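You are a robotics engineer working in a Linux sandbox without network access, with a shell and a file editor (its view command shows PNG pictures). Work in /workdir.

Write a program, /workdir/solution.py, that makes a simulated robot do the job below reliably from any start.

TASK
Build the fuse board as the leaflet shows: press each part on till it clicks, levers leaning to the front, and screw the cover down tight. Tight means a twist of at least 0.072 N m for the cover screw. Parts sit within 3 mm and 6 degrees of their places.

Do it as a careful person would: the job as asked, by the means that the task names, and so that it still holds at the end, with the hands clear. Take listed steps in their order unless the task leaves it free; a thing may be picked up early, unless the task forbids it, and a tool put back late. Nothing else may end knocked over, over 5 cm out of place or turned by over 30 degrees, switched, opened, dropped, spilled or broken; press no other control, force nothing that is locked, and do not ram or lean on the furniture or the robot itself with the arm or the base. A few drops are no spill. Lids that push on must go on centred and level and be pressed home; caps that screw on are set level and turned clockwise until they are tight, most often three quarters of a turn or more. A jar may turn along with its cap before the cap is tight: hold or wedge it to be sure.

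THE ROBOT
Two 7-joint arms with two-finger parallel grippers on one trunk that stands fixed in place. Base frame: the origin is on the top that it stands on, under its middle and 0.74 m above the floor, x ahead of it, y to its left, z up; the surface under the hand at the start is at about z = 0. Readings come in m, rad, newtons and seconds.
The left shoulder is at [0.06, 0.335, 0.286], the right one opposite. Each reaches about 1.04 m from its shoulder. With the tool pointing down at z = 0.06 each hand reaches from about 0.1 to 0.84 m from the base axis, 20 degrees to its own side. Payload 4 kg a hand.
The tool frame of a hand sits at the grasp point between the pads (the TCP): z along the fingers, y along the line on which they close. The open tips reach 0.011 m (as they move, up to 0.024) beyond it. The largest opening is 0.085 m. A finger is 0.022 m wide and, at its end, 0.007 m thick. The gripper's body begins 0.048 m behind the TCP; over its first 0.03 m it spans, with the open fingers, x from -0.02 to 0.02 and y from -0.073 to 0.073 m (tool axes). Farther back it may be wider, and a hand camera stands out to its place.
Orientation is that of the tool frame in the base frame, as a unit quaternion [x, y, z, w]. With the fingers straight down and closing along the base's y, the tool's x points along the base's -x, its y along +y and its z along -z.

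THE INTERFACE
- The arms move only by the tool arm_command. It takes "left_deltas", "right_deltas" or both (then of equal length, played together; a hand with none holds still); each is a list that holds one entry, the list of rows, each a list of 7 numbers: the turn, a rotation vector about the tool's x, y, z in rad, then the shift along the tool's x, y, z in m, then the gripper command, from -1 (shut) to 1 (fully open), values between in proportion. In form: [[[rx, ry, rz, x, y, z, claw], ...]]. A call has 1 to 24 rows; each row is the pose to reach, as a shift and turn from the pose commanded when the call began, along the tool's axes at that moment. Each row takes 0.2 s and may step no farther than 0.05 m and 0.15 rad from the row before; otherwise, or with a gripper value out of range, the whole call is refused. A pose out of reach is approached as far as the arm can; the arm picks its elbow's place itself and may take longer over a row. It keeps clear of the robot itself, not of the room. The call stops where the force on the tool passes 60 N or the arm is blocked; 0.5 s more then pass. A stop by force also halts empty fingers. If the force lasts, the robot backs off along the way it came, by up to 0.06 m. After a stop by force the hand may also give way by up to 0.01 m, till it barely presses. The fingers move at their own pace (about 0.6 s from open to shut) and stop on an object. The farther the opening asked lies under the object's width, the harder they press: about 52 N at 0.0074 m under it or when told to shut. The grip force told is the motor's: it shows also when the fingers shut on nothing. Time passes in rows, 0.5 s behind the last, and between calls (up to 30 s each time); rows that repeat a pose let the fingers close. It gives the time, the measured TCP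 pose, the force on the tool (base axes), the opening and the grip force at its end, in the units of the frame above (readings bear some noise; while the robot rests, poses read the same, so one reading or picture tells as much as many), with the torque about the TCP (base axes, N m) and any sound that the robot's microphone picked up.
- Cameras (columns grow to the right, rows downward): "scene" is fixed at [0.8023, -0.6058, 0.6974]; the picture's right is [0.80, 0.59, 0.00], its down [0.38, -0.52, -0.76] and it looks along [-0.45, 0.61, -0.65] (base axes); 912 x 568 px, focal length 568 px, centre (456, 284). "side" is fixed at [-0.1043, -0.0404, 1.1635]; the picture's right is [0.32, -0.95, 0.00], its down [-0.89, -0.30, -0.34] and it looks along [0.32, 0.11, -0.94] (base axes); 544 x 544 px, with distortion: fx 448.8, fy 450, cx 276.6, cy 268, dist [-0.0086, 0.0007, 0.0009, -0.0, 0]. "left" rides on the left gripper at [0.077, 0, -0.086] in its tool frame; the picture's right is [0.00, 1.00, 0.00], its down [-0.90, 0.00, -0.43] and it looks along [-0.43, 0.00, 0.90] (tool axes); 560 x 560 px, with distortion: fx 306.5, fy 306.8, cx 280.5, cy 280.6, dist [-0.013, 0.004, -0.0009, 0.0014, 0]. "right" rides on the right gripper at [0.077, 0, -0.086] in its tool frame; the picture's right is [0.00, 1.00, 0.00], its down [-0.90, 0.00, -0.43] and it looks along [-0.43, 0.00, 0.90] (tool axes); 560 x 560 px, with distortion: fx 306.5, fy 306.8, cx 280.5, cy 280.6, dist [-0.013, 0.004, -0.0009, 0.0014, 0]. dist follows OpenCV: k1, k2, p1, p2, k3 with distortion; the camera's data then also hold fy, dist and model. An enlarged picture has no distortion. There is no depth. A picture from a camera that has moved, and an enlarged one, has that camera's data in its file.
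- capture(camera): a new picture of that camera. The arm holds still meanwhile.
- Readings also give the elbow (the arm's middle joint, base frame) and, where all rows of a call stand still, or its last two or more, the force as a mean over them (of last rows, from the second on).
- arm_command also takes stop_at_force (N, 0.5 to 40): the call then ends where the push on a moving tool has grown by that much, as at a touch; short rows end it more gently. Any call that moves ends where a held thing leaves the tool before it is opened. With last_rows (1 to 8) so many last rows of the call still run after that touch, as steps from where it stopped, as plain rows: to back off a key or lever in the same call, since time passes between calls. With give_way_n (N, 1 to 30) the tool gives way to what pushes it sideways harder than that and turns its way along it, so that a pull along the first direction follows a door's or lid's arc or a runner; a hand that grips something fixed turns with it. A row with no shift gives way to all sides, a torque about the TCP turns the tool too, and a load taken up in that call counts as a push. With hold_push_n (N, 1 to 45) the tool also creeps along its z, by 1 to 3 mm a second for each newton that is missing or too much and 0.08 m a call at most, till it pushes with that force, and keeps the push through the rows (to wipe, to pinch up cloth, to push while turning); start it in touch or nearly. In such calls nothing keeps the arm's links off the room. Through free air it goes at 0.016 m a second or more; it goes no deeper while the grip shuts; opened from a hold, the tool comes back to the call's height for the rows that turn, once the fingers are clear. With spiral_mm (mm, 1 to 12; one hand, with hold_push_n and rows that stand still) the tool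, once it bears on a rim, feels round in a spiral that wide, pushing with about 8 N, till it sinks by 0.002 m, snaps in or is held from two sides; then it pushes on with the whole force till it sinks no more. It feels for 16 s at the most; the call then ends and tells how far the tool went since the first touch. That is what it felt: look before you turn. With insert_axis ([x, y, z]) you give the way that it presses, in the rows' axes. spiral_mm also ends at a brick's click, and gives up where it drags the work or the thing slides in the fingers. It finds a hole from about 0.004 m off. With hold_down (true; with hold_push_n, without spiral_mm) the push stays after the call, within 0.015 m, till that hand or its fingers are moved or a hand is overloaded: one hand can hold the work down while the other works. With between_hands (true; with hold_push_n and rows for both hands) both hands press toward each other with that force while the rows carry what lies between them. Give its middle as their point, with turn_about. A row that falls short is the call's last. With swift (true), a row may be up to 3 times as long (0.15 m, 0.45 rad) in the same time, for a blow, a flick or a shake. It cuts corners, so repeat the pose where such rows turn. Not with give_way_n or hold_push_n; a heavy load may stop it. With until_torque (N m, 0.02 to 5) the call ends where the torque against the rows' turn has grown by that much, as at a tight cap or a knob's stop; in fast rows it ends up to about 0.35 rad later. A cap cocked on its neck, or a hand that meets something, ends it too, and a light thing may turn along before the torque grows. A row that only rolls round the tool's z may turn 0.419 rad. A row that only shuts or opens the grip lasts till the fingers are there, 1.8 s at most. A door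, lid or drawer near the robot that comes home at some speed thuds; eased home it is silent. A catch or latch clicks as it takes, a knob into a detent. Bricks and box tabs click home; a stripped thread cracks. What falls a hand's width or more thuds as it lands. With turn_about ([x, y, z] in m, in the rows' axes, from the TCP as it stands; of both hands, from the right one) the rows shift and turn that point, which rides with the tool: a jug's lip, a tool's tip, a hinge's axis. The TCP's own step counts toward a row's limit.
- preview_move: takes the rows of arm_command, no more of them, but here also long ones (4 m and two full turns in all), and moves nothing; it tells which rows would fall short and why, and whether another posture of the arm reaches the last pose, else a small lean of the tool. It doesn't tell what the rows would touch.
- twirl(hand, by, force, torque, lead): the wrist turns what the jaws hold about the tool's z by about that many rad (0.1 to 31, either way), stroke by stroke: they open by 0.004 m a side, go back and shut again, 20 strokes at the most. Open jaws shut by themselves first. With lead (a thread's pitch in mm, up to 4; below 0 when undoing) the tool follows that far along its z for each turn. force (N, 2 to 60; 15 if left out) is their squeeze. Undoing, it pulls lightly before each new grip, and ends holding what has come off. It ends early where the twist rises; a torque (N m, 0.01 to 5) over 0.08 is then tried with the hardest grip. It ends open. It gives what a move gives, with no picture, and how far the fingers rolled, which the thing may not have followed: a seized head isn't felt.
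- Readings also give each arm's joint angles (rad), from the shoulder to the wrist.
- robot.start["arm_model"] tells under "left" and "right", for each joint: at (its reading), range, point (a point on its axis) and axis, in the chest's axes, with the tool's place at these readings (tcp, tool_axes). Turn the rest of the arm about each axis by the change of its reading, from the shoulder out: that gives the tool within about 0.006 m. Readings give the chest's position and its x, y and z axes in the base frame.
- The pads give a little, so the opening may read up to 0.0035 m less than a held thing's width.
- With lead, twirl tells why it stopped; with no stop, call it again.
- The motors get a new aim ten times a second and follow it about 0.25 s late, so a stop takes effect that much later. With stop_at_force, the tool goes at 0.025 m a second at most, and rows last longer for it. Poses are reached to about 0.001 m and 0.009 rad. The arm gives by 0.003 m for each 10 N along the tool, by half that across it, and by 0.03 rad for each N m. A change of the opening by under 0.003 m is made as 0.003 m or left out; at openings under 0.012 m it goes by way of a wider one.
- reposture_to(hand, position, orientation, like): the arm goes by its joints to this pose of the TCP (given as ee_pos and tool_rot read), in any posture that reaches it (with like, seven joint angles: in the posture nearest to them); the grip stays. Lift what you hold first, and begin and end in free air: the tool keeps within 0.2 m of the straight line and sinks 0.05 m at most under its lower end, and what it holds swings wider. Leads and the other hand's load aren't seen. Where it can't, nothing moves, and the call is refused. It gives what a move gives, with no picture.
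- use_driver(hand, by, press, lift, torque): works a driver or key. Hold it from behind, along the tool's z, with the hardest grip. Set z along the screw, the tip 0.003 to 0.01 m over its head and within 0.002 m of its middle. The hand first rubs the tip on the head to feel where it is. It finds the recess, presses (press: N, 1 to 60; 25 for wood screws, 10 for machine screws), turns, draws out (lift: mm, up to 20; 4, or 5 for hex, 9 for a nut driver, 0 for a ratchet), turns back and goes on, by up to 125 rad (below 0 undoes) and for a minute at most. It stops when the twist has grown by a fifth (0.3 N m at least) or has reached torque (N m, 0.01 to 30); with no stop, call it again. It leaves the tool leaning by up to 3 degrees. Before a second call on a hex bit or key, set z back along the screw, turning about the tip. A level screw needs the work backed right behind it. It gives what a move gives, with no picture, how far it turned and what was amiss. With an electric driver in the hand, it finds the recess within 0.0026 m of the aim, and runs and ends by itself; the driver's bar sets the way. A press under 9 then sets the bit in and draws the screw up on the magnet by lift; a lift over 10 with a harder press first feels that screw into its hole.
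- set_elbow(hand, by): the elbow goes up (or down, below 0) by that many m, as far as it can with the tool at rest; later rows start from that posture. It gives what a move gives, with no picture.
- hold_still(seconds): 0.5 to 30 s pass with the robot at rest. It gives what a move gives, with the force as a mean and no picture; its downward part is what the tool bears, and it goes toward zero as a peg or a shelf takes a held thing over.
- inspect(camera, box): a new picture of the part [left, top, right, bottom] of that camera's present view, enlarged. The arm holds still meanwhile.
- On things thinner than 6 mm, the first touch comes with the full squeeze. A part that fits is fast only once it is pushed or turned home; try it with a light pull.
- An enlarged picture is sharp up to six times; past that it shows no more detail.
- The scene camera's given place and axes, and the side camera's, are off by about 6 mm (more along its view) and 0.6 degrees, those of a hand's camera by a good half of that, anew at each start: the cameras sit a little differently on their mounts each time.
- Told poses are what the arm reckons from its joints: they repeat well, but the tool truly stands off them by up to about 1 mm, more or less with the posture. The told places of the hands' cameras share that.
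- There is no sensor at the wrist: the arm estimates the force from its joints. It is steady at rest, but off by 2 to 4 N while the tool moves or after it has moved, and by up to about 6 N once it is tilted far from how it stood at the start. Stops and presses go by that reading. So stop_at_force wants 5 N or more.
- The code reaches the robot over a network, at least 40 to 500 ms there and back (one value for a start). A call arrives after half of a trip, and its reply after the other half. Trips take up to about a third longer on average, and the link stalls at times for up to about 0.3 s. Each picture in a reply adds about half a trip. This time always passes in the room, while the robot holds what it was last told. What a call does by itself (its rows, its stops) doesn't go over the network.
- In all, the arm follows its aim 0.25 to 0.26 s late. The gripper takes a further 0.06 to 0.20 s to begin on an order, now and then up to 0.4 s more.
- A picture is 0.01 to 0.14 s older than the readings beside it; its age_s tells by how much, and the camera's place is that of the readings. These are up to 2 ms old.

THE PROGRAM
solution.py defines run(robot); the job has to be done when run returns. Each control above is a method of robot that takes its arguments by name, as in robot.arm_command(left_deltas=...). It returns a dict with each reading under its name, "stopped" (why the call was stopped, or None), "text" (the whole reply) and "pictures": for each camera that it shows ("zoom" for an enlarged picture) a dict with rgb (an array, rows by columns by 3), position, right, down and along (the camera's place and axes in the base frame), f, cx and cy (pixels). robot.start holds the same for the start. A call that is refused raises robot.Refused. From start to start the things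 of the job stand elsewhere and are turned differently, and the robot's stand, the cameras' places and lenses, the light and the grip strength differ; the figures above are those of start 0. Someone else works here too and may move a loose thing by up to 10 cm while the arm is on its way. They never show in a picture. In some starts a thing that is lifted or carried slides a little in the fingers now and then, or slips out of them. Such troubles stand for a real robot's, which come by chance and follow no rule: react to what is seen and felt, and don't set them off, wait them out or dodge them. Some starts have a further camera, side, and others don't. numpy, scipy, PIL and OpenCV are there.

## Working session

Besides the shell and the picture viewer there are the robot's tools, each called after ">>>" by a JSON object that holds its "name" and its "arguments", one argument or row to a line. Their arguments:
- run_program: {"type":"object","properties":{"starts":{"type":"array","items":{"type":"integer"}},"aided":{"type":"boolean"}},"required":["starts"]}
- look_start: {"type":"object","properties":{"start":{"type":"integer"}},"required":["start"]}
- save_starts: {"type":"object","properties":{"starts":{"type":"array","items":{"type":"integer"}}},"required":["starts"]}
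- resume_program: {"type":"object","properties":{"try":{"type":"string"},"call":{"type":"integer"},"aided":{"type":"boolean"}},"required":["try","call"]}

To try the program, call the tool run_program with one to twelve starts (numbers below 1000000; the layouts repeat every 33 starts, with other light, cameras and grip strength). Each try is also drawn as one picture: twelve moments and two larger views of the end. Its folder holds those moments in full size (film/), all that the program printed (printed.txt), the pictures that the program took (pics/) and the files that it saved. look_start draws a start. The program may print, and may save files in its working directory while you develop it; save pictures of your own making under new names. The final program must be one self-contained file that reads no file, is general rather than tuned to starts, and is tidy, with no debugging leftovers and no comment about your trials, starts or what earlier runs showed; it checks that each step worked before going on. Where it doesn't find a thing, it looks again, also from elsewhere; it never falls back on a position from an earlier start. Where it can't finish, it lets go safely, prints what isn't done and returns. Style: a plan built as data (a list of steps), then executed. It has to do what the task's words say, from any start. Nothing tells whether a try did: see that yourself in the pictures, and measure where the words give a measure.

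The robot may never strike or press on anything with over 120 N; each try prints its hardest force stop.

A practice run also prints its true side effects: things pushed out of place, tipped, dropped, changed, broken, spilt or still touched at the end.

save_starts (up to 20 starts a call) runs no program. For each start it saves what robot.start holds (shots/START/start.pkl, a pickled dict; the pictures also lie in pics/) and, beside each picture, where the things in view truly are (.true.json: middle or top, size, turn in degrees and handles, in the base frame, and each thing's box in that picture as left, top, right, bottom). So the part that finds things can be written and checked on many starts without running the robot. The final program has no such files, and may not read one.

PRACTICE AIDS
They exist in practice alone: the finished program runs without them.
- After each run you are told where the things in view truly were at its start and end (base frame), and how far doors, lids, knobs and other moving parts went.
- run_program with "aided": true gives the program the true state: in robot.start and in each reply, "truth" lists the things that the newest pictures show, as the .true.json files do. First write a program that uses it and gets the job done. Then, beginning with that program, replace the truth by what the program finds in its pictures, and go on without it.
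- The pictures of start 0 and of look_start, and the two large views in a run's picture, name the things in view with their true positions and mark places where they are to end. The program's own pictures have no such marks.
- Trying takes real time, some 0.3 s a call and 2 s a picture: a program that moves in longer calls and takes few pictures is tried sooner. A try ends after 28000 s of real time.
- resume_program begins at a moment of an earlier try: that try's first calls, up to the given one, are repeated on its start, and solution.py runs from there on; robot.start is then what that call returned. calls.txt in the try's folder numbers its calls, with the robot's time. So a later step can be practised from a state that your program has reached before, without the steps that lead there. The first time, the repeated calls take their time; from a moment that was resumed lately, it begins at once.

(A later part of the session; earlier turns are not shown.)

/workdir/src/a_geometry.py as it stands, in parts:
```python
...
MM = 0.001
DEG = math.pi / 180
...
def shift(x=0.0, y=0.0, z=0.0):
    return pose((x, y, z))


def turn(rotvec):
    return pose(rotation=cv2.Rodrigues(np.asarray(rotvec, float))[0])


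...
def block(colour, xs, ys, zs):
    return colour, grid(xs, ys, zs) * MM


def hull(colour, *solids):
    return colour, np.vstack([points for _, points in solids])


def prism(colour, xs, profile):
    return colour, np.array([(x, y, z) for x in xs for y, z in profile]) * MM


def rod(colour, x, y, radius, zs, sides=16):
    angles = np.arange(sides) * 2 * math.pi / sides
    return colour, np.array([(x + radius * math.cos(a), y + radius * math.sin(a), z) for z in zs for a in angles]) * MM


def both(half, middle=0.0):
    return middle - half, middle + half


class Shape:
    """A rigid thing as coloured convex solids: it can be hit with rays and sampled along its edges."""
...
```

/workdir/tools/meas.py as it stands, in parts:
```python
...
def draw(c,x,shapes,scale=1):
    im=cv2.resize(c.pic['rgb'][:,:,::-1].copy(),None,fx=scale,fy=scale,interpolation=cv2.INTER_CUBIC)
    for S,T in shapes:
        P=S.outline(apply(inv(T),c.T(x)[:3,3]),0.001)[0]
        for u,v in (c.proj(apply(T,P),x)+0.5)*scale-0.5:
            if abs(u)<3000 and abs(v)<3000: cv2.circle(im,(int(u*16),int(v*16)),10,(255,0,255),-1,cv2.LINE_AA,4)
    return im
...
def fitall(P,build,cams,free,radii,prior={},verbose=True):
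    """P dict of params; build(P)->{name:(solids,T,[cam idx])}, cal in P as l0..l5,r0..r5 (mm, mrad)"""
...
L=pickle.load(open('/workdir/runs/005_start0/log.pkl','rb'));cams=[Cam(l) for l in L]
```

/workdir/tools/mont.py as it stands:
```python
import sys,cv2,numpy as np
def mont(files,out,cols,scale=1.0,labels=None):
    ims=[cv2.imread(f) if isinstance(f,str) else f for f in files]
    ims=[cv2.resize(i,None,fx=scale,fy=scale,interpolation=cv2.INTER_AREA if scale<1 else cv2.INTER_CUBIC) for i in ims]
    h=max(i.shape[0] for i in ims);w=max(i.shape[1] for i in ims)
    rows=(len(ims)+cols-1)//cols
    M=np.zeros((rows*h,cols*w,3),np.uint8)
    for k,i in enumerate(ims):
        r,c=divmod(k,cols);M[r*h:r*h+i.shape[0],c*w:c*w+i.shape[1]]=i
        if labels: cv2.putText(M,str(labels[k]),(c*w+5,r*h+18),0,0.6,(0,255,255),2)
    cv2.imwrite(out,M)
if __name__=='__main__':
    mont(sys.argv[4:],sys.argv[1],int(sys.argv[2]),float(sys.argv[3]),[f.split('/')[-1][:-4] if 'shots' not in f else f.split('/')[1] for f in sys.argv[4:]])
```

```bash
cd /workdir; cat > tmp/mbox.py <<'E'
import sys;sys.path[:0]=['/workdir/tools']
from meas import *
import meas
meas.OFF=float(sys.argv[1])
P=dict(zip([f'l{i}' for i in range(6)],[1.7858,-0.4078,2.4713,-1.1273,3.3177,3.6485]))
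P.update(bx=314.8,by=186,bz=0,byaw=0,W=140,D=95,wt=2.5,wh=48,fl=3,ry=-10,rw=17.5,rz=11,rl=99.5,sl=106.5,sh=30,sc=2,sz=22,
 tx=57.5,ty=66,tl=47.5,tw=11.5,th=28,tt=34,til=44.5,tiw=8.5,tf=30,px=123.5,pr=7,ph=71,pb=52,pw=6,hr=3,
 ux1=-72,ux2=12,uy=-64,uw=4,ud=5,uh=50,cw=12,ch=66,ct=70,pitch=18,p0=32.5,p1=50,pw2=8.3,l0y=-85,l1y=50)
for t in ('box0','box2','box3','box4'):
    for i in range(6): P[f'v{t}_{i}']=0.
idx=[i for i,l in enumerate(L) if l['tag'].startswith('box')]
def build(P):
    g=type('G',(),P)
    s=[block('grey',both(g.W),both(g.D),(0,g.fl)),block('steel',both(g.rl+5),both(g.rw,g.ry),(g.rz-1,g.rz))]
    for k in (-1,1):
        s+=[block('grey',both(g.W),(k*g.D,k*(g.D-g.wt)),(0,g.wh)),block('grey',(k*g.W,k*(g.W-g.wt)),both(g.D),(0,g.wh)),
            hull('dark',block('',(k*g.rl,k*g.sl),both(g.rw,g.ry),(g.rz,g.sz)),block('',(k*(g.rl+g.sc),k*g.sl),both(g.rw,g.ry),(g.rz,g.sh))),
            block('dark',both(g.tl,k*g.tx),both(g.tw,g.ty),(0,g.tf)),
            block('grey',both(g.pw,k*g.px),both(g.pw),(0,g.pb)),rod('brass',k*g.px,0,g.pr,(g.pb,g.ph)),rod('black',k*g.px,0,g.hr,(g.pb,g.ph+.05))]
        for j in (-1,1):
            s+=[block('col',both(g.tl,k*g.tx),(g.ty+j*g.tw,g.ty+j*g.tiw),(g.th,g.tt)),block('col',(k*g.tx+j*g.tl,k*g.tx+j*g.til),both(g.tw,g.ty),(g.th,g.tt)),
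                block('grey',(k*g.W,k*(g.W-g.cw)),(j*g.D,j*(g.D-g.cw)),(0,g.ch))]
    s+=[block('dark',both(g.uw,x),both(g.ud,g.uy),(0,g.uh)) for x in (g.ux1,g.ux2)]
    for a,b in [(0,0),(1,1),(2,2),(4,4),(5,5),(6,7),(8,8),(9,10)]:
        s.append(block('c',((a-5)*g.pitch-g.pw2,(b-5)*g.pitch+g.pw2),(g.p0,g.p1),(0,g.fl+.1)))
    return {'box':(s,shift(g.bx*MM,g.by*MM,g.bz*MM)@turn(Z*(g.byaw-90)*DEG),idx)}
free=[k for k in P if k not in('bz','l0y','l1y')]
prior={k:(0.5 if k[-1] in '012' else 1.0) for k in P if k[0]=='v'}
P,cal=fitall(P,build,cams,free,[4,3,3,2,2,1.5,1,1],prior)
print({k:round(v,2) for k,v in P.items() if k[0]=='v'})
pickle.dump(P,open('/workdir/tmp/Pbox.pkl','wb'))
sol,T,_=build(P)['box'];S=Shape(sol)
mont([draw(cams[i],cal(P,cams[i]),[(S,T)]) for i in (2,4,7,9,12,13,16,18,19)],'/workdir/tmp/a.png',3,1.1)
E
time python3 tmp/mbox.py 0.5;  python3 tmp/mbox.py 0
```

```text
4 31992 med 0.384
3 32726 med 0.313
3 32134 med 0.289
2 31684 med 0.251
2 33014 med 0.254
1.5 35513 med 0.257
1 34950 med 0.244
1 34854 med 0.241
l0=4.21(±0.4) l1=0.60(±1.0) l2=2.33(±2.9) l3=-4.40(±0.5) l4=-6.92(±1.4) l5=6.93(±1.2) bx=314.32(±0.3) by=185.75 byaw=-0.74 W=137.69(±1.2) D=93.27(±0.8) wt=0.00 wh=49.89(±0.5) fl=6.25 ry=-9.85 rw=17.23 rz=16.98 rl=99.05(±0.9) sl=106.28(±1.0) sh=32.33 sc=1.37 sz=29.98(±0.3) tx=57.39(±0.5) ty=65.51(±0.6) tl=47.24(±0.4) tw=11.68 th=28.00(±5.0) tt=35.69(±0.3) til=44.13(±0.4) tiw=8.50 tf=31.24 px=122.15(±1.1) pr=6.85 ph=74.79(±0.7) pb=56.84(±0.5) pw=6.86 hr=3.19 ux1=-70.63(±0.6) ux2=12.81 uy=-61.61(±0.6) uw=4.66 ud=5.75 uh=53.18(±0.5) cw=10.98 ch=72.20(±0.7) ct=70.00(±5.0) pitch=17.87 p0=32.78 p1=50.51(±0.5) pw2=8.15
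{'vbox0_0': np.float64(-0.57), 'vbox0_1': np.float64(-0.62), 'vbox0_2': np.float64(-0.7), 'vbox0_3': np.float64(3.46), 'vbox0_4': np.float64(-2.18), 'vbox0_5': np.float64(-0.97), 'vbox2_0': np.float64(0.06), 'vbox2_1': np.float64(1.56), 'vbox2_2': np.float64(0.13), 'vbox2_3': np.float64(1.68), 'vbox2_4': np.float64(0.11), 'vbox2_5': np.float64(-1.68), 'vbox3_0': np.float64(0.64), 'vbox3_1': np.float64(1.17), 'vbox3_2': np.float64(0.69), 'vbox3_3': np.float64(2.79), 'vbox3_4': np.float64(0.71), 'vbox3_5': np.float64(1.06), 'vbox4_0': np.float64(-0.11), 'vbox4_1': np.float64(-2.1), 'vbox4_2': np.float64(-0.13), 'vbox4_3': np.float64(-8.06), 'vbox4_4': np.float64(0.95), 'vbox4_5': np.float64(1.72)}
4 32029 med 0.391
3 32626 med 0.309
3 32064 med 0.278
2 31833 med 0.234
2 35133 med 0.253
1.5 35645 med 0.239
1 35092 med 0.219
1 35128 med 0.216
l0=3.96(±0.4) l1=0.70(±1.0) l2=2.93(±2.9) l3=-4.63(±0.5) l4=-5.58(±1.4) l5=6.98(±1.2) bx=314.55(±0.3) by=185.91 byaw=-0.71 W=137.26(±1.2) D=92.87(±0.8) wt=-0.02 wh=50.10(±0.5) fl=6.50 ry=-9.83 rw=17.19 rz=17.09 rl=98.87(±0.9) sl=106.04(±1.0) sh=32.47 sc=1.32 sz=30.19(±0.3) tx=57.28(±0.5) ty=65.47(±0.6) tl=47.30(±0.4) tw=11.64 th=28.00(±5.0) tt=37.63(±0.3) til=45.40(±0.4) tiw=9.93 tf=31.80 px=121.88(±1.1) pr=6.87 ph=74.97(±0.7) pb=57.18(±0.5) pw=6.84 hr=3.28 ux1=-68.89(±0.6) ux2=12.79 uy=-61.40(±0.6) uw=4.66 ud=5.75 uh=53.22(±0.5) cw=10.80 ch=72.08(±0.7) ct=70.00(±5.0) pitch=17.83 p0=32.69 p1=50.38(±0.5) pw2=8.14
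{'vbox0_0': np.float64(-0.4), 'vbox0_1': np.float64(-0.68), 'vbox0_2': np.float64(-0.75), 'vbox0_3': np.float64(3.0), 'vbox0_4': np.float64(-2.11), 'vbox0_5': np.float64(-1.32), 'vbox2_0': np.float64(0.5), 'vbox2_1': np.float64(1.45), 'vbox2_2': np.float64(0.25), 'vbox2_3': np.float64(1.73), 'vbox2_4': np.float64(-0.53), 'vbox2_5': np.float64(-1.94), 'vbox3_0': np.float64(0.41), 'vbox3_1': np.float64(0.45), 'vbox3_2': np.float64(0.6), 'vbox3_3': np.float64(0.28), 'vbox3_4': np.float64(0.69), 'vbox3_5': np.float64(1.65), 'vbox4_0': np.float64(-0.49), 'vbox4_1': np.float64(-1.21), 'vbox4_2': np.float64(-0.1), 'vbox4_3': np.float64(-5.15), 'vbox4_4': np.float64(1.59), 'vbox4_5': np.float64(1.75)}
real	0m14.896s
user	0m26.545s
sys	0m0.722s
```

View /workdir/tmp/a.png

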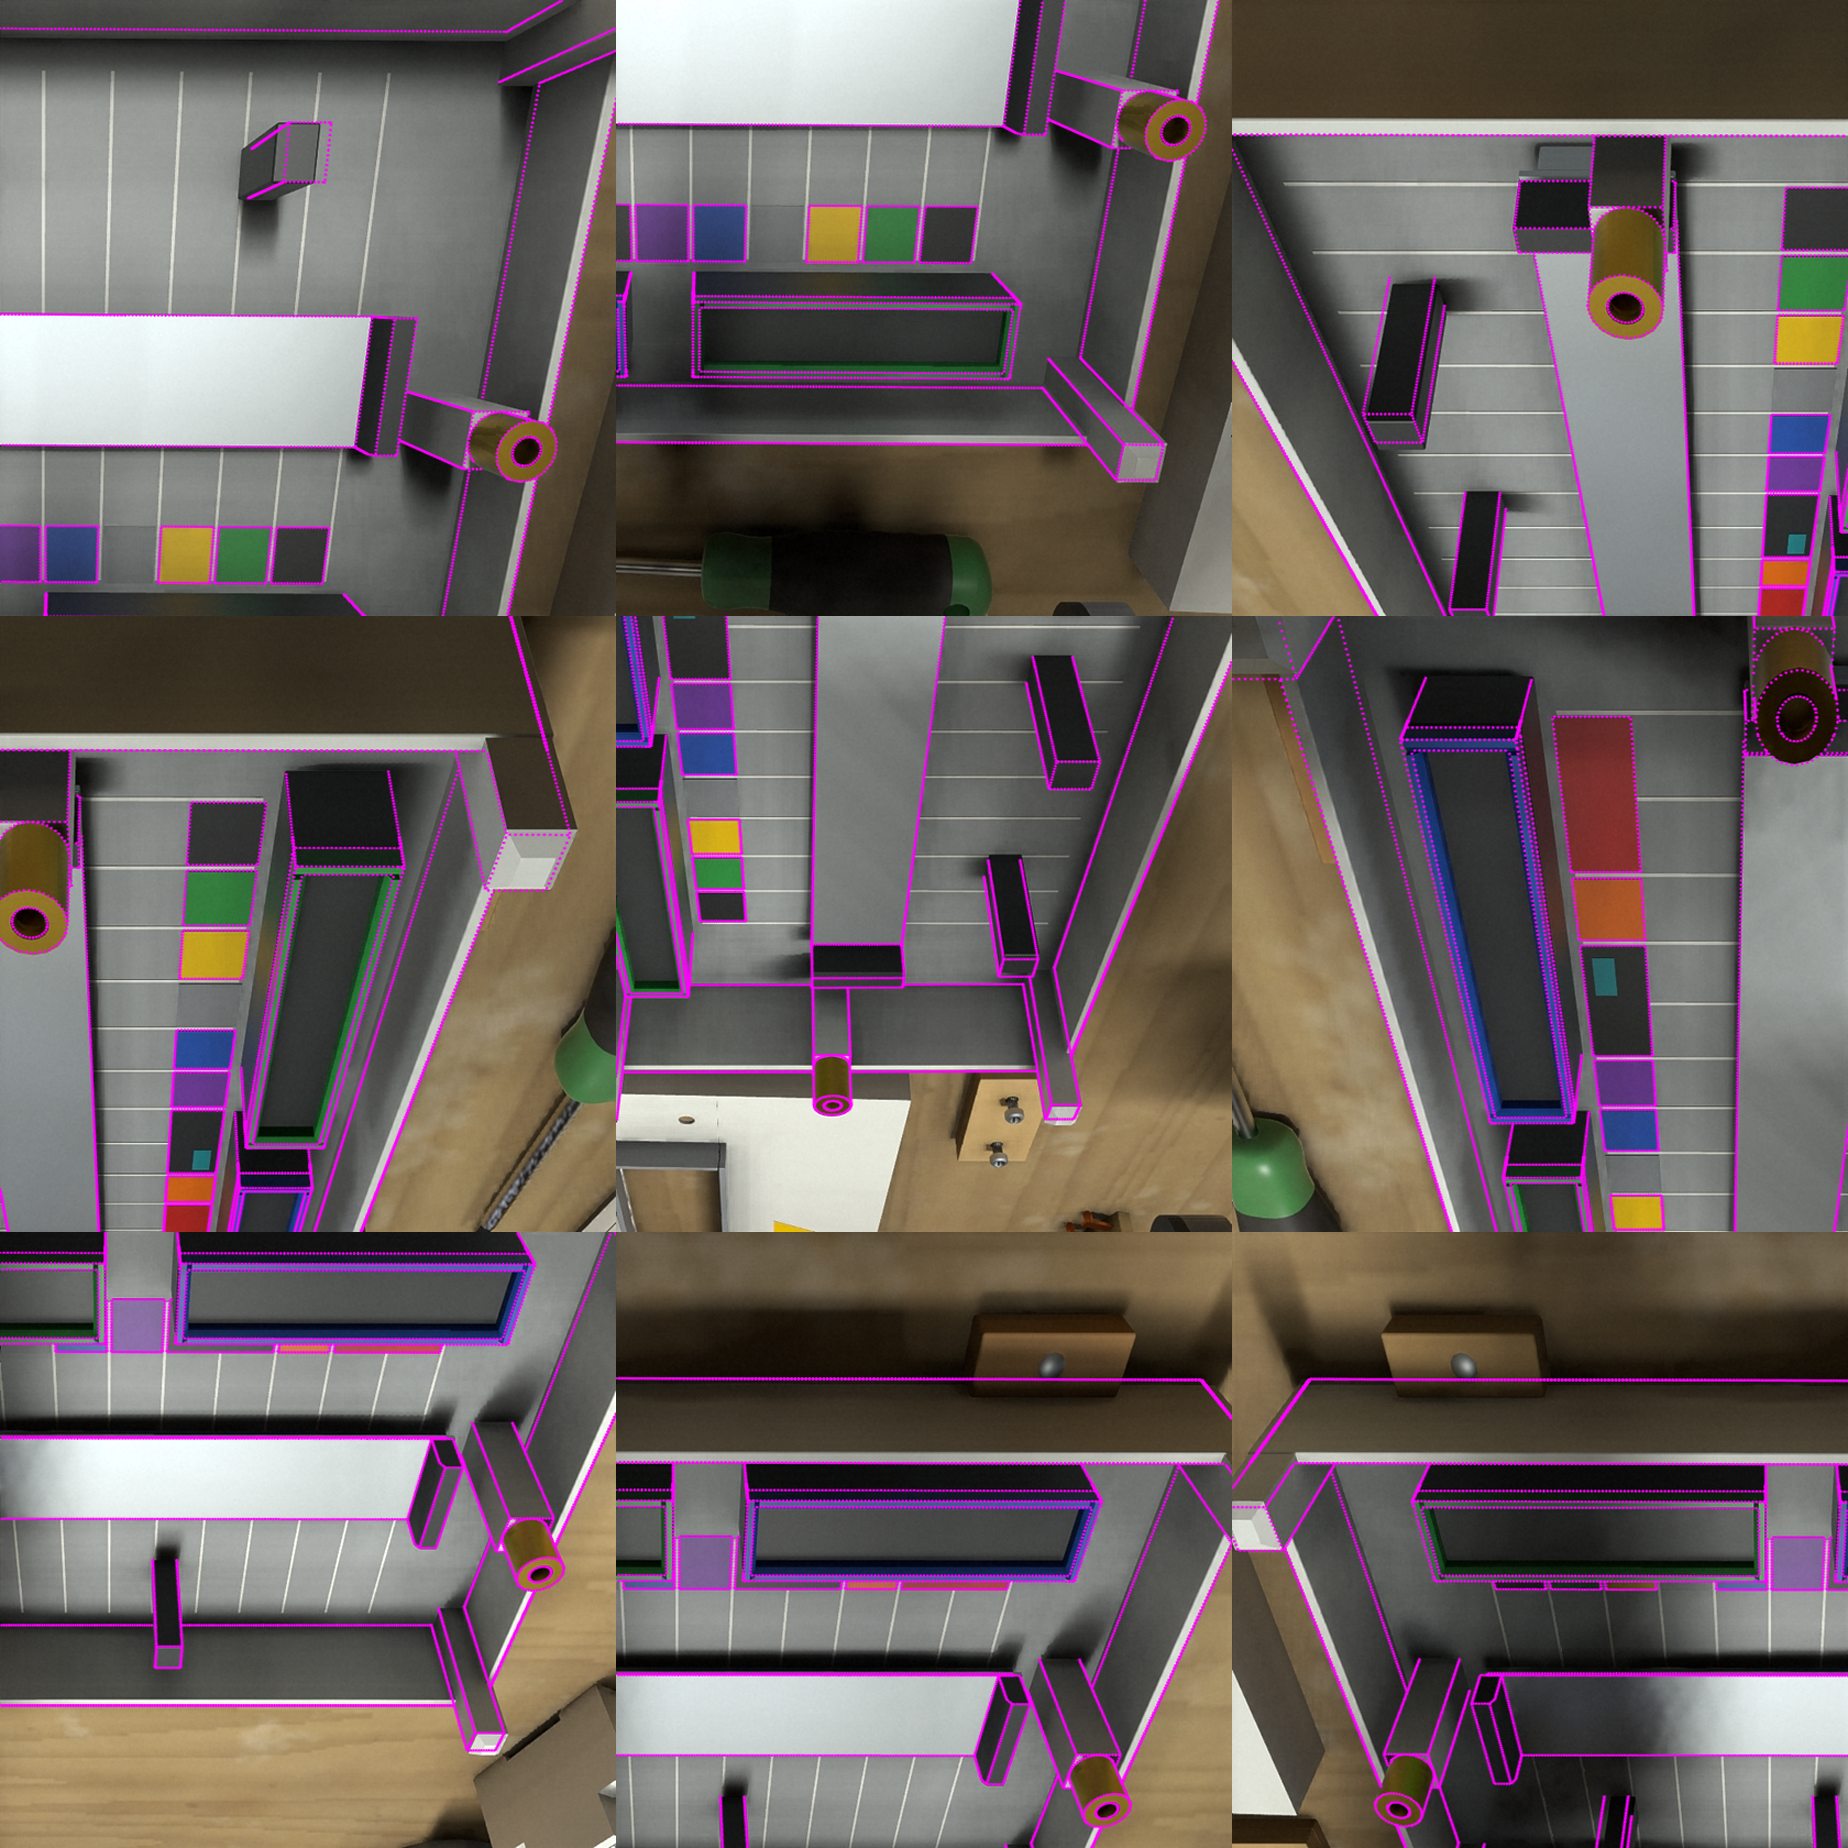

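```bash
cd /workdir; python3 - <<'E'
import re
s=open('tmp/mbox.py').read()
s=s.replace("P.update(bx","P.update(lw=0.45,cc=3,bx").replace("W=140,D=95,wt=2.5,wh=48,fl=3,ry=-10,rw=17.5,rz=11,rl=99.5,sl=106.5,sh=30,sc=2,sz=22","W=141,D=96,wt=3,wh=46,fl=3,ry=-10,rw=17.5,rz=13.5,rl=99.7,sl=107,sh=29,sc=1.5,sz=26")
s=s.replace("tt=34","tt=33").replace("tf=30","tf=28").replace("th=28","th=27").replace("pb=52,pw=6","pb=54,pw=7").replace("ux1=-72,ux2=12,uy=-64,uw=4,ud=5,uh=50,cw=12,ch=66,ct=70","ux1=-66.5,ux2=13,uy=-62,uw=4.5,ud=5.7,uh=50,cw=13,ch=67,ct=71").replace("p0=32.5,p1=50,","p0=33,p1=51,").replace("l1y=50","l1y=51").replace("wh=46","wh=46.5")
s=s.replace("block('grey',(k*g.W,k*(g.W-g.cw)),(j*g.D,j*(g.D-g.cw)),(0,g.ch))]","hull('grey',block('',(k*g.W,k*(g.W-g.cw)),(j*g.D,j*(g.D-g.cw)),(0,g.ch)),block('',(k*(g.W-g.cc),k*(g.W-g.cw+g.cc)),(j*(g.D-g.cc),j*(g.D-g.cw+g.cc)),(0,g.ct)))]")
s=s.replace("    return {'box'","    s+=[block('w',both(g.lw,(a-5.5)*g.pitch),(-85,g.p0),(0,g.fl+.05)) for a in range(12)]\n    return {'box'")
s=s.replace("('bz','l0y','l1y')","('fl','l0y','l1y','pitch','th')").replace("(0.5 if k[-1] in '012' else 1.0)","(1.5 if k[-1] in '012' else 3.0)").replace("[4,3,3,2,2,1.5,1,1]","[2,2,1.5,1.5,1,1,0.8,0.8]")
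s=s.replace("round(v,2) for","round(float(v),1) for").replace("(2,4,7,9,12,13,16,18,19)],'/workdir/tmp/a.png',3,1.1","(2,4,9,16,18,13)],'/workdir/tmp/a.png',3,1.1")
open('tmp/mbox.py','w').write(s)
E
python3 tmp/mbox.py 0.5|tail -3;  python3 tmp/mbox.py 0|tail -3
```

```text
0.8 48241 med 0.157
l0=3.05(±1.0) l1=0.49(±1.9) l2=2.45(±1.7) l3=0.45(±1.4) l4=-1.76(±2.9) l5=3.40(±2.6) lw=0.54 cc=2.60 bx=315.02(±0.8) by=185.45(±0.8) bz=0.05(±2.4) byaw=-0.41 W=140.01 D=94.92 wt=-0.04 wh=44.59 ry=-9.90 rw=17.38 rz=13.09 rl=99.98 sl=107.01 sh=29.11 sc=1.17 sz=27.41 tx=57.85 ty=65.81 tl=47.52 tw=11.06 tt=32.51 til=44.55 tiw=8.42 tf=27.04 px=122.96 pr=6.95 ph=72.21 pb=54.47 pw=6.91 hr=3.38 ux1=-66.93 ux2=12.96 uy=-61.96 uw=4.61 ud=5.81 uh=50.11 cw=12.22 ch=68.77 ct=73.06 p0=33.08 p1=50.93 pw2=8.19
{'vbox0_0': -0.4, 'vbox0_1': -0.2, 'vbox0_2': 0.3, 'vbox0_3': 0.0, 'vbox0_4': -2.8, 'vbox0_5': -2.2, 'vbox2_0': 0.5, 'vbox2_1': -0.2, 'vbox2_2': -0.3, 'vbox2_3': -1.7, 'vbox2_4': 0.6, 'vbox2_5': 0.7, 'vbox3_0': 0.1, 'vbox3_1': -0.1, 'vbox3_2': 0.2, 'vbox3_3': 0.4, 'vbox3_4': -0.1, 'vbox3_5': -0.3, 'vbox4_0': -0.0, 'vbox4_1': 0.6, 'vbox4_2': -0.1, 'vbox4_3': 1.8, 'vbox4_4': 0.5, 'vbox4_5': 1.7}
0.8 46462 med 0.165
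l0=2.92(±1.0) l1=0.71(±1.9) l2=2.32(±1.7) l3=0.18(±1.4) l4=-0.77(±2.9) l5=3.19(±2.6) lw=0.55 cc=2.73 bx=315.10(±0.8) by=185.47(±0.8) bz=0.18(±2.4) byaw=-0.38 W=139.97 D=94.91 wt=-0.05 wh=44.59 ry=-9.88 rw=17.36 rz=13.19 rl=99.92 sl=107.02 sh=29.10 sc=1.22 sz=26.66 tx=57.89 ty=66.00 tl=47.67 tw=11.72 tt=32.54 til=44.55 tiw=8.50 tf=29.08 px=122.98 pr=6.93 ph=72.13 pb=54.49 pw=6.87 hr=3.06 ux1=-67.01 ux2=12.88 uy=-62.00 uw=4.77 ud=5.77 uh=49.69 cw=12.18 ch=68.86 ct=72.96 p0=33.08 p1=50.96 pw2=8.23
{'vbox0_0': -0.6, 'vbox0_1': -0.3, 'vbox0_2': 0.3, 'vbox0_3': -0.5, 'vbox0_4': -2.1, 'vbox0_5': -2.3, 'vbox2_0': 0.5, 'vbox2_1': -0.0, 'vbox2_2': -0.4, 'vbox2_3': -1.2, 'vbox2_4': 0.7, 'vbox2_5': 0.9, 'vbox3_0': 0.2, 'vbox3_1': 0.0, 'vbox3_2': 0.2, 'vbox3_3': 0.7, 'vbox3_4': -0.5, 'vbox3_5': -0.4, 'vbox4_0': -0.1, 'vbox4_1': 0.4, 'vbox4_2': -0.1, 'vbox4_3': 1.4, 'vbox4_4': 0.5, 'vbox4_5': 1.7}
```

View /workdir/tmp/a.png

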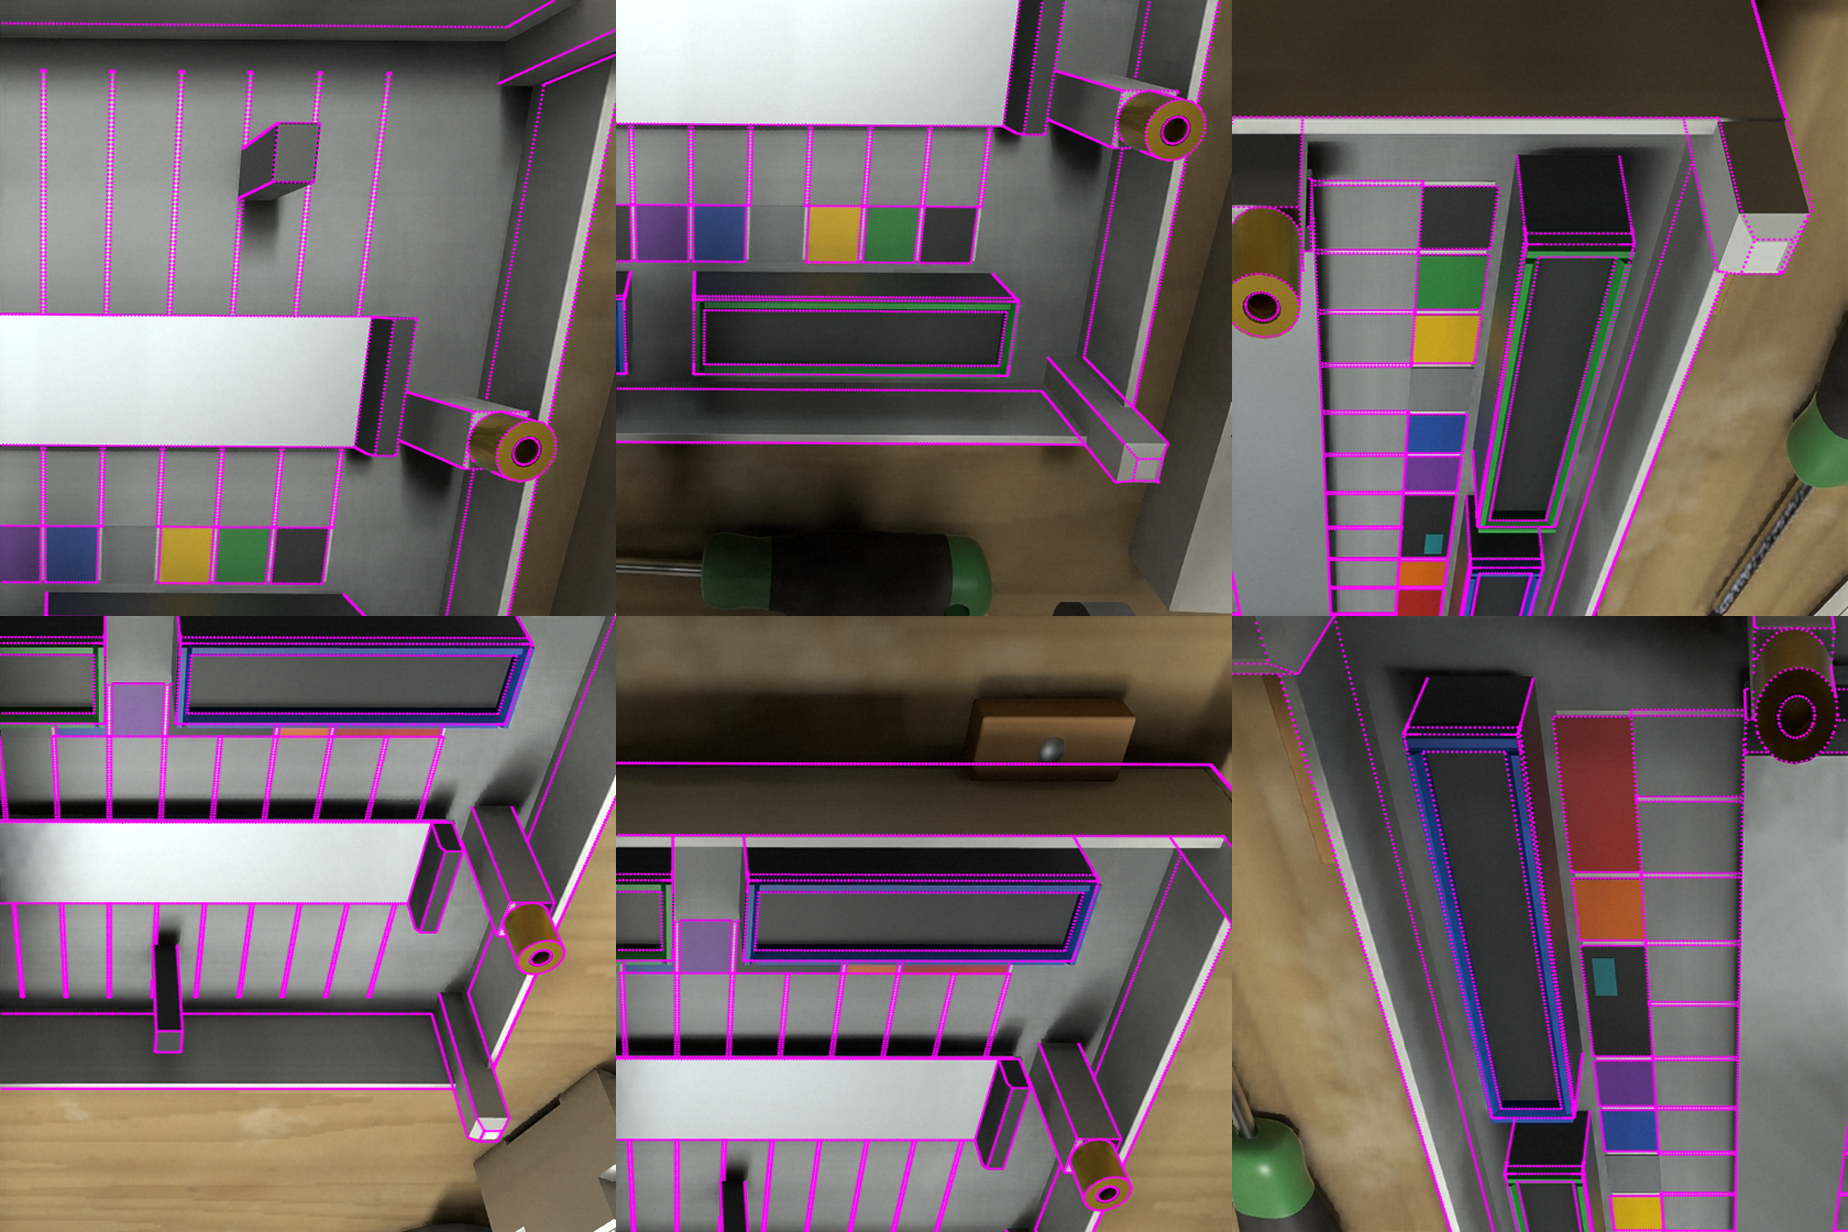

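```bash
cd /workdir; cat > tmp/mmod.py <<'E'
import sys;sys.path[:0]=['/workdir/tools']
from meas import *
import meas
meas.OFF=0.5
P=dict(zip([f'r{i}' for i in range(6)],[0.9,2.9,6.3,-7.3,0.5,4.9]))
P.update(w1=8.8,w2=17.8,hl=41,sh=50,nl=22.5,nh=72,rz=5,rw=18,rc=2.5,cz=4,cx=1.5,cy=1.,lw=2.2,la=-9,lb=5,lc=-11.5,ld=-7,lh=82,pa=-21.5,pb=11,pw=0.8,hy=-32,hr=3.8,sy=32,sr=3,oa=-20,ob=12,oh=75,ow=1.3,
 bl=44,bw=8,bh=15,bc=1,bcz=1.5,al=41,aw=5,ah=23.5)
O={'pur':(279,-138,-84),'sur':(431,-243,-104),'bla':(442,-8,-65),'rcd':(479,-109,-103),'iso':(451,-336,-152),'gre':(267,-368,-2)}
for k,v in O.items(): P[k+'x'],P[k+'y'],P[k+'a']=v
for t in set(l['tag'] for l in L if l['side']=='right' and l['tag'][-1]!='z'):
    for i in range(6): P[f'v{t}_{i}']=0.
def module(g,w,kind):
    s=[block('w',both(w),both(g.hl),(g.rz,g.sh)),block('w',both(w),both(g.nl),(g.rz,g.nh))]
    for k in (-1,1): s.append(hull('w',block('',both(w),(k*g.rw,k*g.hl),(g.cz,g.rz+1)),block('',both(w-g.cx),(k*(g.rw+g.rc),k*(g.hl-g.cy)),(0,0.01))))
    for x in ([0] if w<10 else [-9,9]): s+=[rod('k',x,g.hy,g.hr,(40,g.sh+.05)),rod('s',x,g.sy,g.sr,(40,g.sh+.3))]
    if kind=='lever': s+=[prism('c',both(w-g.lw),[(g.la,g.nh),(g.lb,g.nh),(g.lc,g.lh),(g.ld,g.lh)]),block('c',both(w-g.pw),(g.pa,g.pb),(70,g.nh+.3))]
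    if kind=='surge': s+=[block('c',both(w-g.ow),(g.oa,g.ob),(70,g.oh))]
    return s
def ids(t): return [i for i,l in enumerate(L) if l['tag'].startswith(t) and l['tag'][-1]=='z']
def build(P):
    g=type('G',(),P);B={}
    at=lambda k,z:shift(P[k+'x']*MM,P[k+'y']*MM,z*MM)@turn(Z*P[k+'a']*DEG)
    for k,kind in (('pur','lever'),('sur','surge'),('bla','')): B[k]=(module(g,g.w1,kind),at(k,0),ids(k))
    for k in ('rcd','iso'): B[k]=(module(g,g.w2,'lever'),at(k,g.w2)@turn(Y*90*DEG)@shift(z=-41*MM),ids(k))
    B['gre']=([hull('c',block('',both(g.bl),both(g.bw),(g.bcz,g.bh)),block('',both(g.bl-g.bc),both(g.bw-g.bc),(0,1))),block('b',both(g.al),both(g.aw),(5,g.ah))],at('gre',g.bw)@turn(X*90*DEG)@shift(z=-12.5*MM),ids('gre'))
    return B
if len(sys.argv)>1:
    prior={k:(0.5 if k[-1] in '012' else 1.5) for k in P if k[0]=='v'}
    for k in O: prior.update({k+'x':1,k+'y':1,k+'a':1})
    P,cal=fitall(P,build,cams,[k for k in P if k[0]=='r' and k[1].isdigit() or k[:3] in O or k[0]=='v'],[4,3,2,2],prior)
    P,cal=fitall(P,build,cams,list(P),[2,2,1.5,1,1,0.7,0.7],prior)
else: cal=lambda P,c:np.array([P[c.side[0]+str(i)] for i in range(6)])*0.001
B=build(P)
mont([draw(cams[i],cal(P,cams[i]),[(Shape(B[L[i]['tag'][:3]][0]),B[L[i]['tag'][:3]][1])]) for i in (36,40,42,44,46,48,50,54,56,60,62,64)],'/workdir/tmp/a.png',4,0.85)
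E
python3 tmp/mmod.py 1
```

```text
4 3597 med 0.46
3 3539 med 0.26
2 3377 med 0.155
2 3376 med 0.152
r0=1.04(±0.4) r1=3.84 r2=7.27 r3=-0.51(±1.0) r4=1.00(±2.0) r5=5.68(±1.2) purx=279.48(±0.4) pury=-139.06(±0.4) pura=-84.34 surx=430.88(±0.4) sury=-243.84(±0.4) sura=-104.42 blax=441.87(±0.4) blay=-9.25(±0.4) blaa=-65.44 rcdx=477.69(±0.4) rcdy=-109.05(±0.4) rcda=-101.33 isox=450.32(±0.4) isoy=-334.75(±0.4) isoa=-151.75 grex=266.51(±0.4) grey=-370.16(±0.3) grea=-1.86
2 3379 med 0.073
2 3561 med 0.067
1.5 3483 med 0.059
1 3363 med 0.049
1 3358 med 0.048
0.7 3304 med 0.044
0.7 3287 med 0.043
r0=1.43(±0.4) r1=2.88(±0.8) r2=6.59(±2.0) r3=-5.64(±1.2) r4=-0.48(±2.0) r5=5.10(±1.3) w1=8.85 w2=17.66 hl=41.16(±0.3) sh=50.02(±0.4) nl=22.60 nh=72.14(±0.5) rz=5.73 rw=17.99 rc=2.49(±0.6) cz=2.73(±0.3) cx=0.95 cy=0.65(±0.4) lw=2.04 la=-9.17 lb=5.81(±0.4) lc=-11.85 ld=-6.34(±0.4) lh=81.47(±0.6) pa=-21.49 pb=11.09 pw=0.86 hy=-31.10 hr=3.91 sy=31.95 sr=3.17 oa=-20.77 ob=10.87 oh=74.68(±0.6) ow=1.53 bl=44.14(±0.4) bw=7.96 bh=14.92 bc=0.04 bcz=0.01 al=41.00(±0.4) aw=4.63 ah=23.44 purx=279.51(±0.4) pury=-138.97(±0.4) pura=-84.30 surx=430.96(±0.4) sury=-243.76(±0.4) sura=-104.46 blax=441.88(±0.4) blay=-9.18(±0.4) blaa=-65.34 rcdx=477.49(±0.4) rcdy=-108.86(±0.4) rcda=-101.15 isox=449.93(±0.5) isoy=-334.36(±0.4) isoa=-151.42 grex=266.52(±0.4) grey=-370.25(±0.4) grea=-1.87
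```

View /workdir/tmp/a.png

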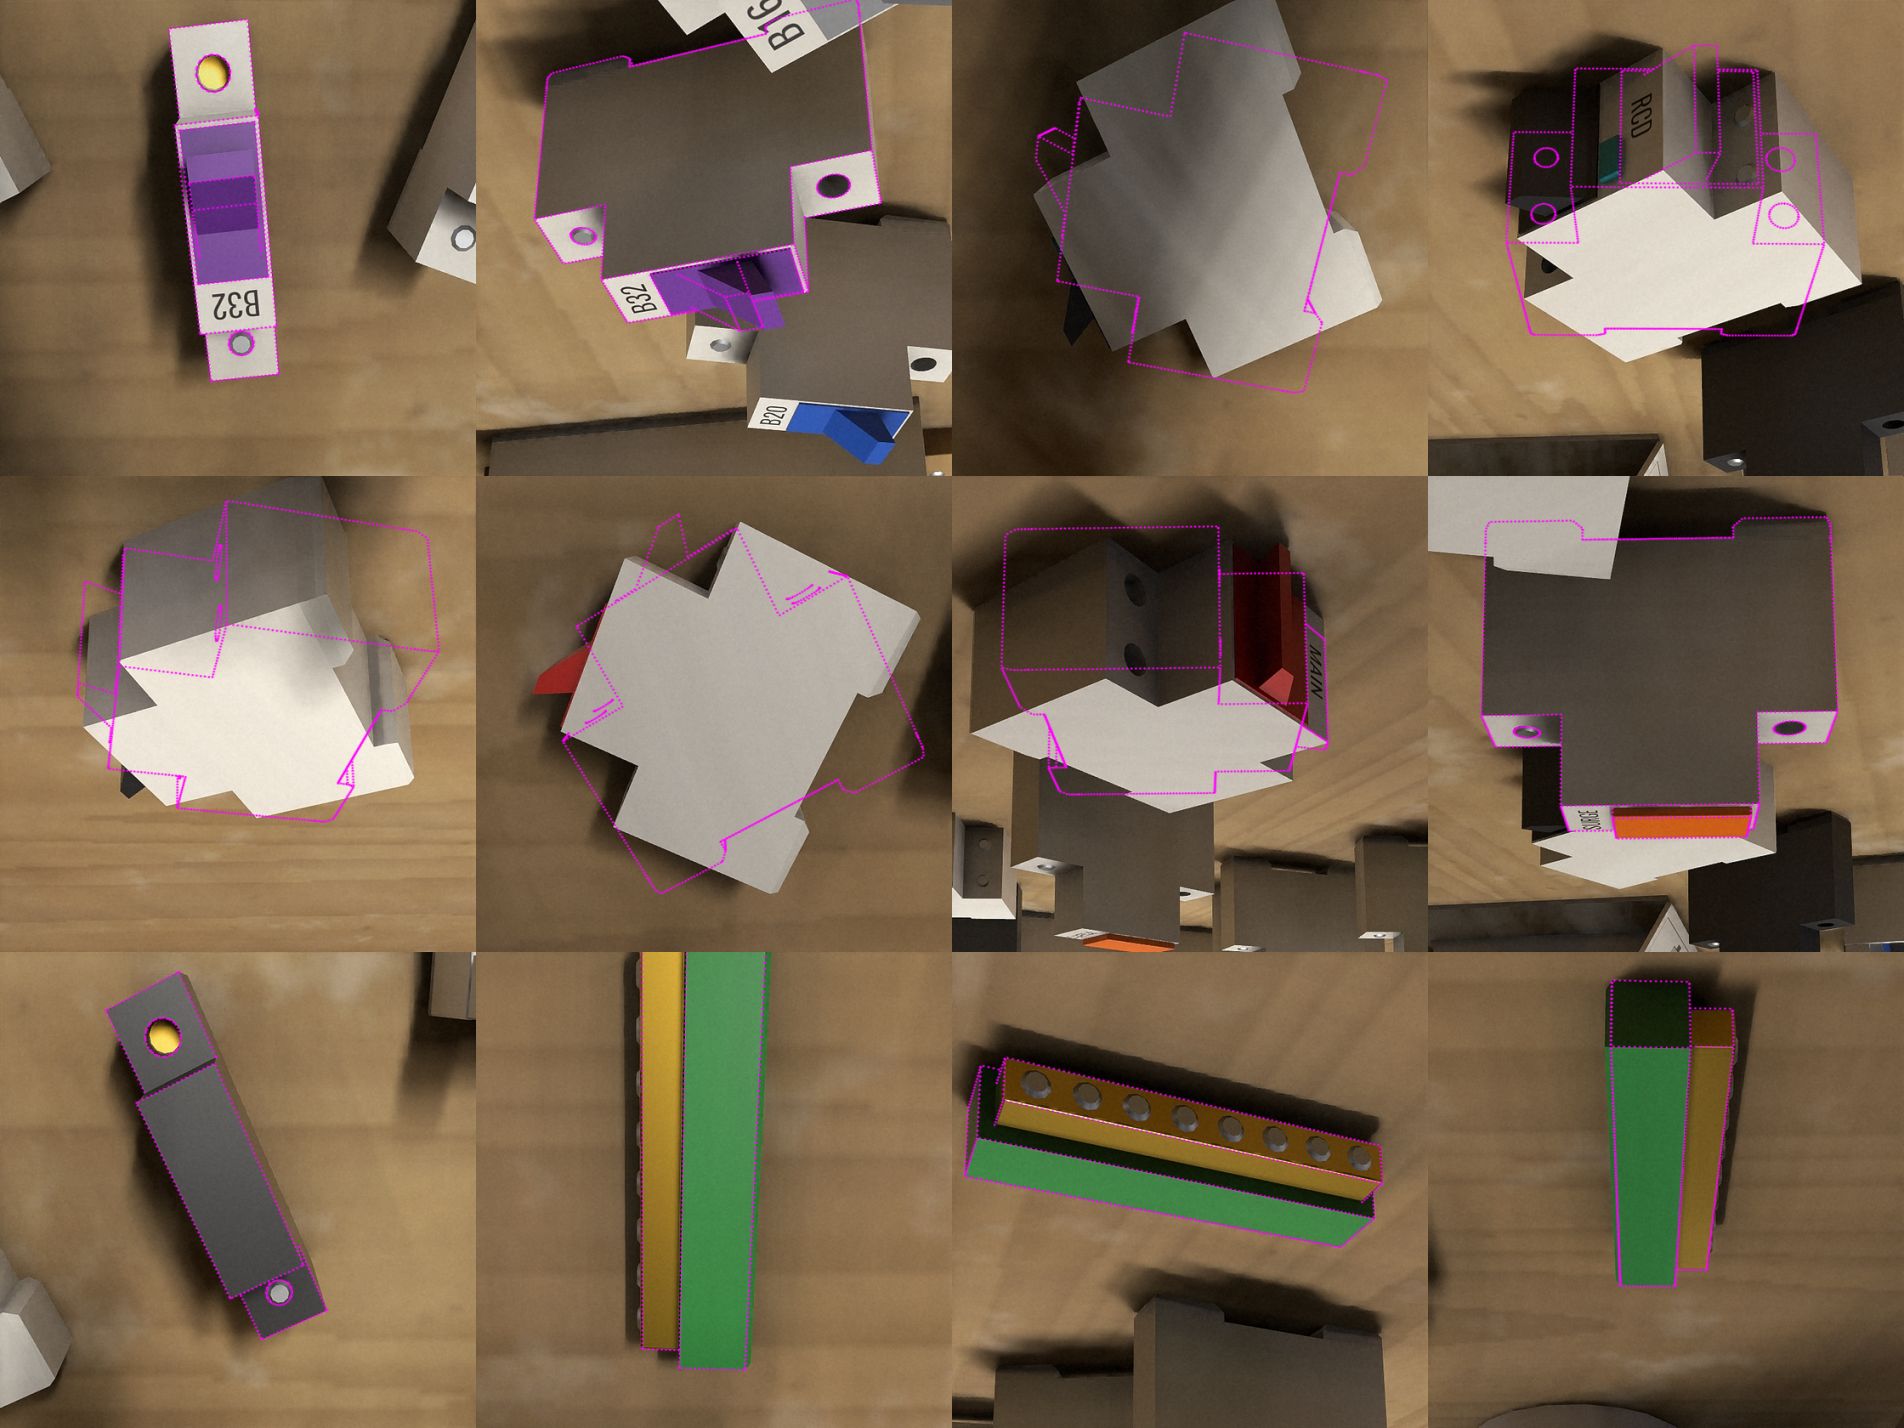

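```bash
cd /workdir; sed -i "s/(479,-109,-103)/(479,-109,112)/; s/(451,-336,-152)/(451,-336,67)/; s/turn(Y\*90\*DEG)/turn(-Y*90*DEG)/; s/lc=-11.5,ld=-7/lc=-16,ld=-11.5/; s/la=-9,/la=-10,/; s/bh=15,bc=1,bcz=1.5,al=41,aw=5,ah=23.5/bh=16,bc=1,bcz=1.2,al=41,aw=5,ah=24/; s/(267,-368,-2)/(267,-368.7,-2)/; s/(0,1))),block/(0,0.01))),block/; s/rz=5,/rz=5.8,/; s/\[4,3,2,2\]/[6,4,4,3,2,2]/; s/k+'a':1}/k+'a':3}/" tmp/mmod.py; python3 tmp/mmod.py 1 | tail -2
cat > tmp/mcov.py <<'E'
import sys;sys.path[:0]=['/workdir/tools']
from meas import *
import meas
meas.OFF=0.5
P=dict(zip([f'l{i}' for i in range(6)],[3.05,0.49,2.45,0.45,-1.76,3.4]))
P.update(W=144.5,D=99.5,h=39,rh=50,wy=-10,wl=101,ww=24.5,rl=104,rw=27.5,hx=123,hr=3.2,t0=37,t1=70,tw=18,la=-45,lb=-75,ll=99,
 sx=108/2,sa=-14.5,sb=-6.5,sh=19,tz0=9,tz1=11,te=14.5,thw=3.5,py=10,pr=3,
 kl=40,kw=16,kh=14,ks=22,hd=4.5,h0=22,h1=25,hs=2.3)
O={'cov':(384,505,88),'bus':(157,599,-113),'scr':(225,420,-90)}
for k,v in O.items(): P[k+'x'],P[k+'y'],P[k+'a']=v
for t in set(l['tag'] for l in L if l['side']=='left' and l['tag'][-1]!='z'):
    for i in range(6): P[f'v{t}_{i}']=0.
def ids(t): return [i for i,l in enumerate(L) if l['tag'].startswith(t)]
def build(P):
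    g=type('G',(),P);B={}
    at=lambda k,z:shift(P[k+'x']*MM,P[k+'y']*MM,z*MM)@turn(Z*P[k+'a']*DEG)
    s=[block('w',both(g.W),(-g.D,g.wy-g.ww-1),(0,g.h)),block('w',both(g.W),(g.D,g.wy+g.ww+1),(0,g.h))]
    for k in (-1,1):
        s+=[block('w',(k*g.W,k*(g.wl+1)),both(g.D),(0,g.h)),block('g',both(g.rl),(g.wy+k*g.ww,g.wy+k*g.rw),(g.h,g.rh)),block('g',(k*g.rl,k*g.wl),both(g.rw,g.wy),(g.h,g.rh)),rod('k',k*g.hx,0,g.hr,(20,g.h+.05))]
    s+=[('y',np.array([(x,y,z) for x,y in ((-g.tw,g.t0),(g.tw,g.t0),(0,g.t1)) for z in (20,g.h+.1)])*MM),block('l',both(g.ll),(g.la,g.lb),(20,g.h+.1))]
    B['cov']=(s,at('cov',0),ids('cov'))
    s=[block('c',both(g.sx),(g.sa,g.sb),(0,g.sh))]
    for i in range(6): s+=[block('o',both(g.thw,(i-2.5)*18),(g.sb-1,g.te),(g.tz0,g.tz1)),rod('o',(i-2.5)*18,g.py,g.pr,(0,g.tz0+.5))]
    B['bus']=(s,at('bus',0),ids('bus'))
    s=[block('c',both(g.kl),both(g.kw),(0,g.kh))]
    for k in (-1,1): s+=[rod('s',k*g.ks,0,g.hd,(g.h0,g.h1)),rod('s',k*g.ks,0,g.hs,(5,g.h0+1))]
    B['scr']=(s,at('scr',0),ids('scr'))
    return B
if len(sys.argv)>1:
    prior={k:(0.5 if k[-1] in '012' else 1.5) for k in P if k[0]=='v'}
    prior.update({f'l{i}':1 for i in range(6)})
    for k in O: prior.update({k+'x':1,k+'y':1,k+'a':1})
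    P,cal=fitall(P,build,cams,list(P),[3,3,2,2,1.5,1,1,0.7,0.7],prior)
else: cal=lambda P,c:np.array([P[c.side[0]+str(i)] for i in range(6)])*0.001
B=build(P)
mont([draw(cams[i],cal(P,cams[i]),[(Shape(B[L[i]['tag'][:3]][0]),B[L[i]['tag'][:3]][1])]) for i in (21,24,25,26,28,30,32,34)],'/workdir/tmp/b.png',4,0.85)
E
python3 tmp/mcov.py; python3 -c "
import cv2,numpy as np
a=cv2.imread('tmp/a.png');b=cv2.imread('tmp/b.png');cv2.imwrite('tmp/a.png',np.vstack([a[:952],b]))"
```

```text
0.7 4311 med 0.032
r0=1.64(±0.4) r1=2.01(±0.7) r2=7.63(±1.6) r3=-6.37(±0.9) r4=-0.73(±1.9) r5=4.47(±1.1) w1=8.82 w2=17.72 hl=40.97 sh=50.02(±0.3) nl=22.51 nh=72.02(±0.5) rz=5.97 rw=17.83 rc=2.62 cz=3.00 cx=1.24 cy=1.07 lw=2.02 la=-12.12 lb=0.95 lc=-17.00 ld=-11.92 lh=81.92(±0.5) pa=-21.60 pb=11.05 pw=0.91 hy=-30.95 hr=3.89 sy=31.85 sr=3.14 oa=-20.69 ob=10.88 oh=74.23(±0.5) ow=1.11 bl=43.89(±0.4) bw=7.94 bh=15.93 bc=1.18(±0.5) bcz=1.14 al=40.78(±0.3) aw=4.60 ah=24.38 purx=279.32(±0.4) pury=-138.84(±0.4) pura=-84.29 surx=430.74(±0.4) sury=-243.67(±0.4) sura=-104.44 blax=441.66(±0.4) blay=-9.13(±0.4) blaa=-65.31 rcdx=479.41(±0.4) rcdy=-109.88(±0.4) rcda=114.32 isox=450.92(±0.4) isoy=-336.96(±0.4) isoa=65.54 grex=266.55(±0.4) grey=-369.36(±0.4) grea=-1.84
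```

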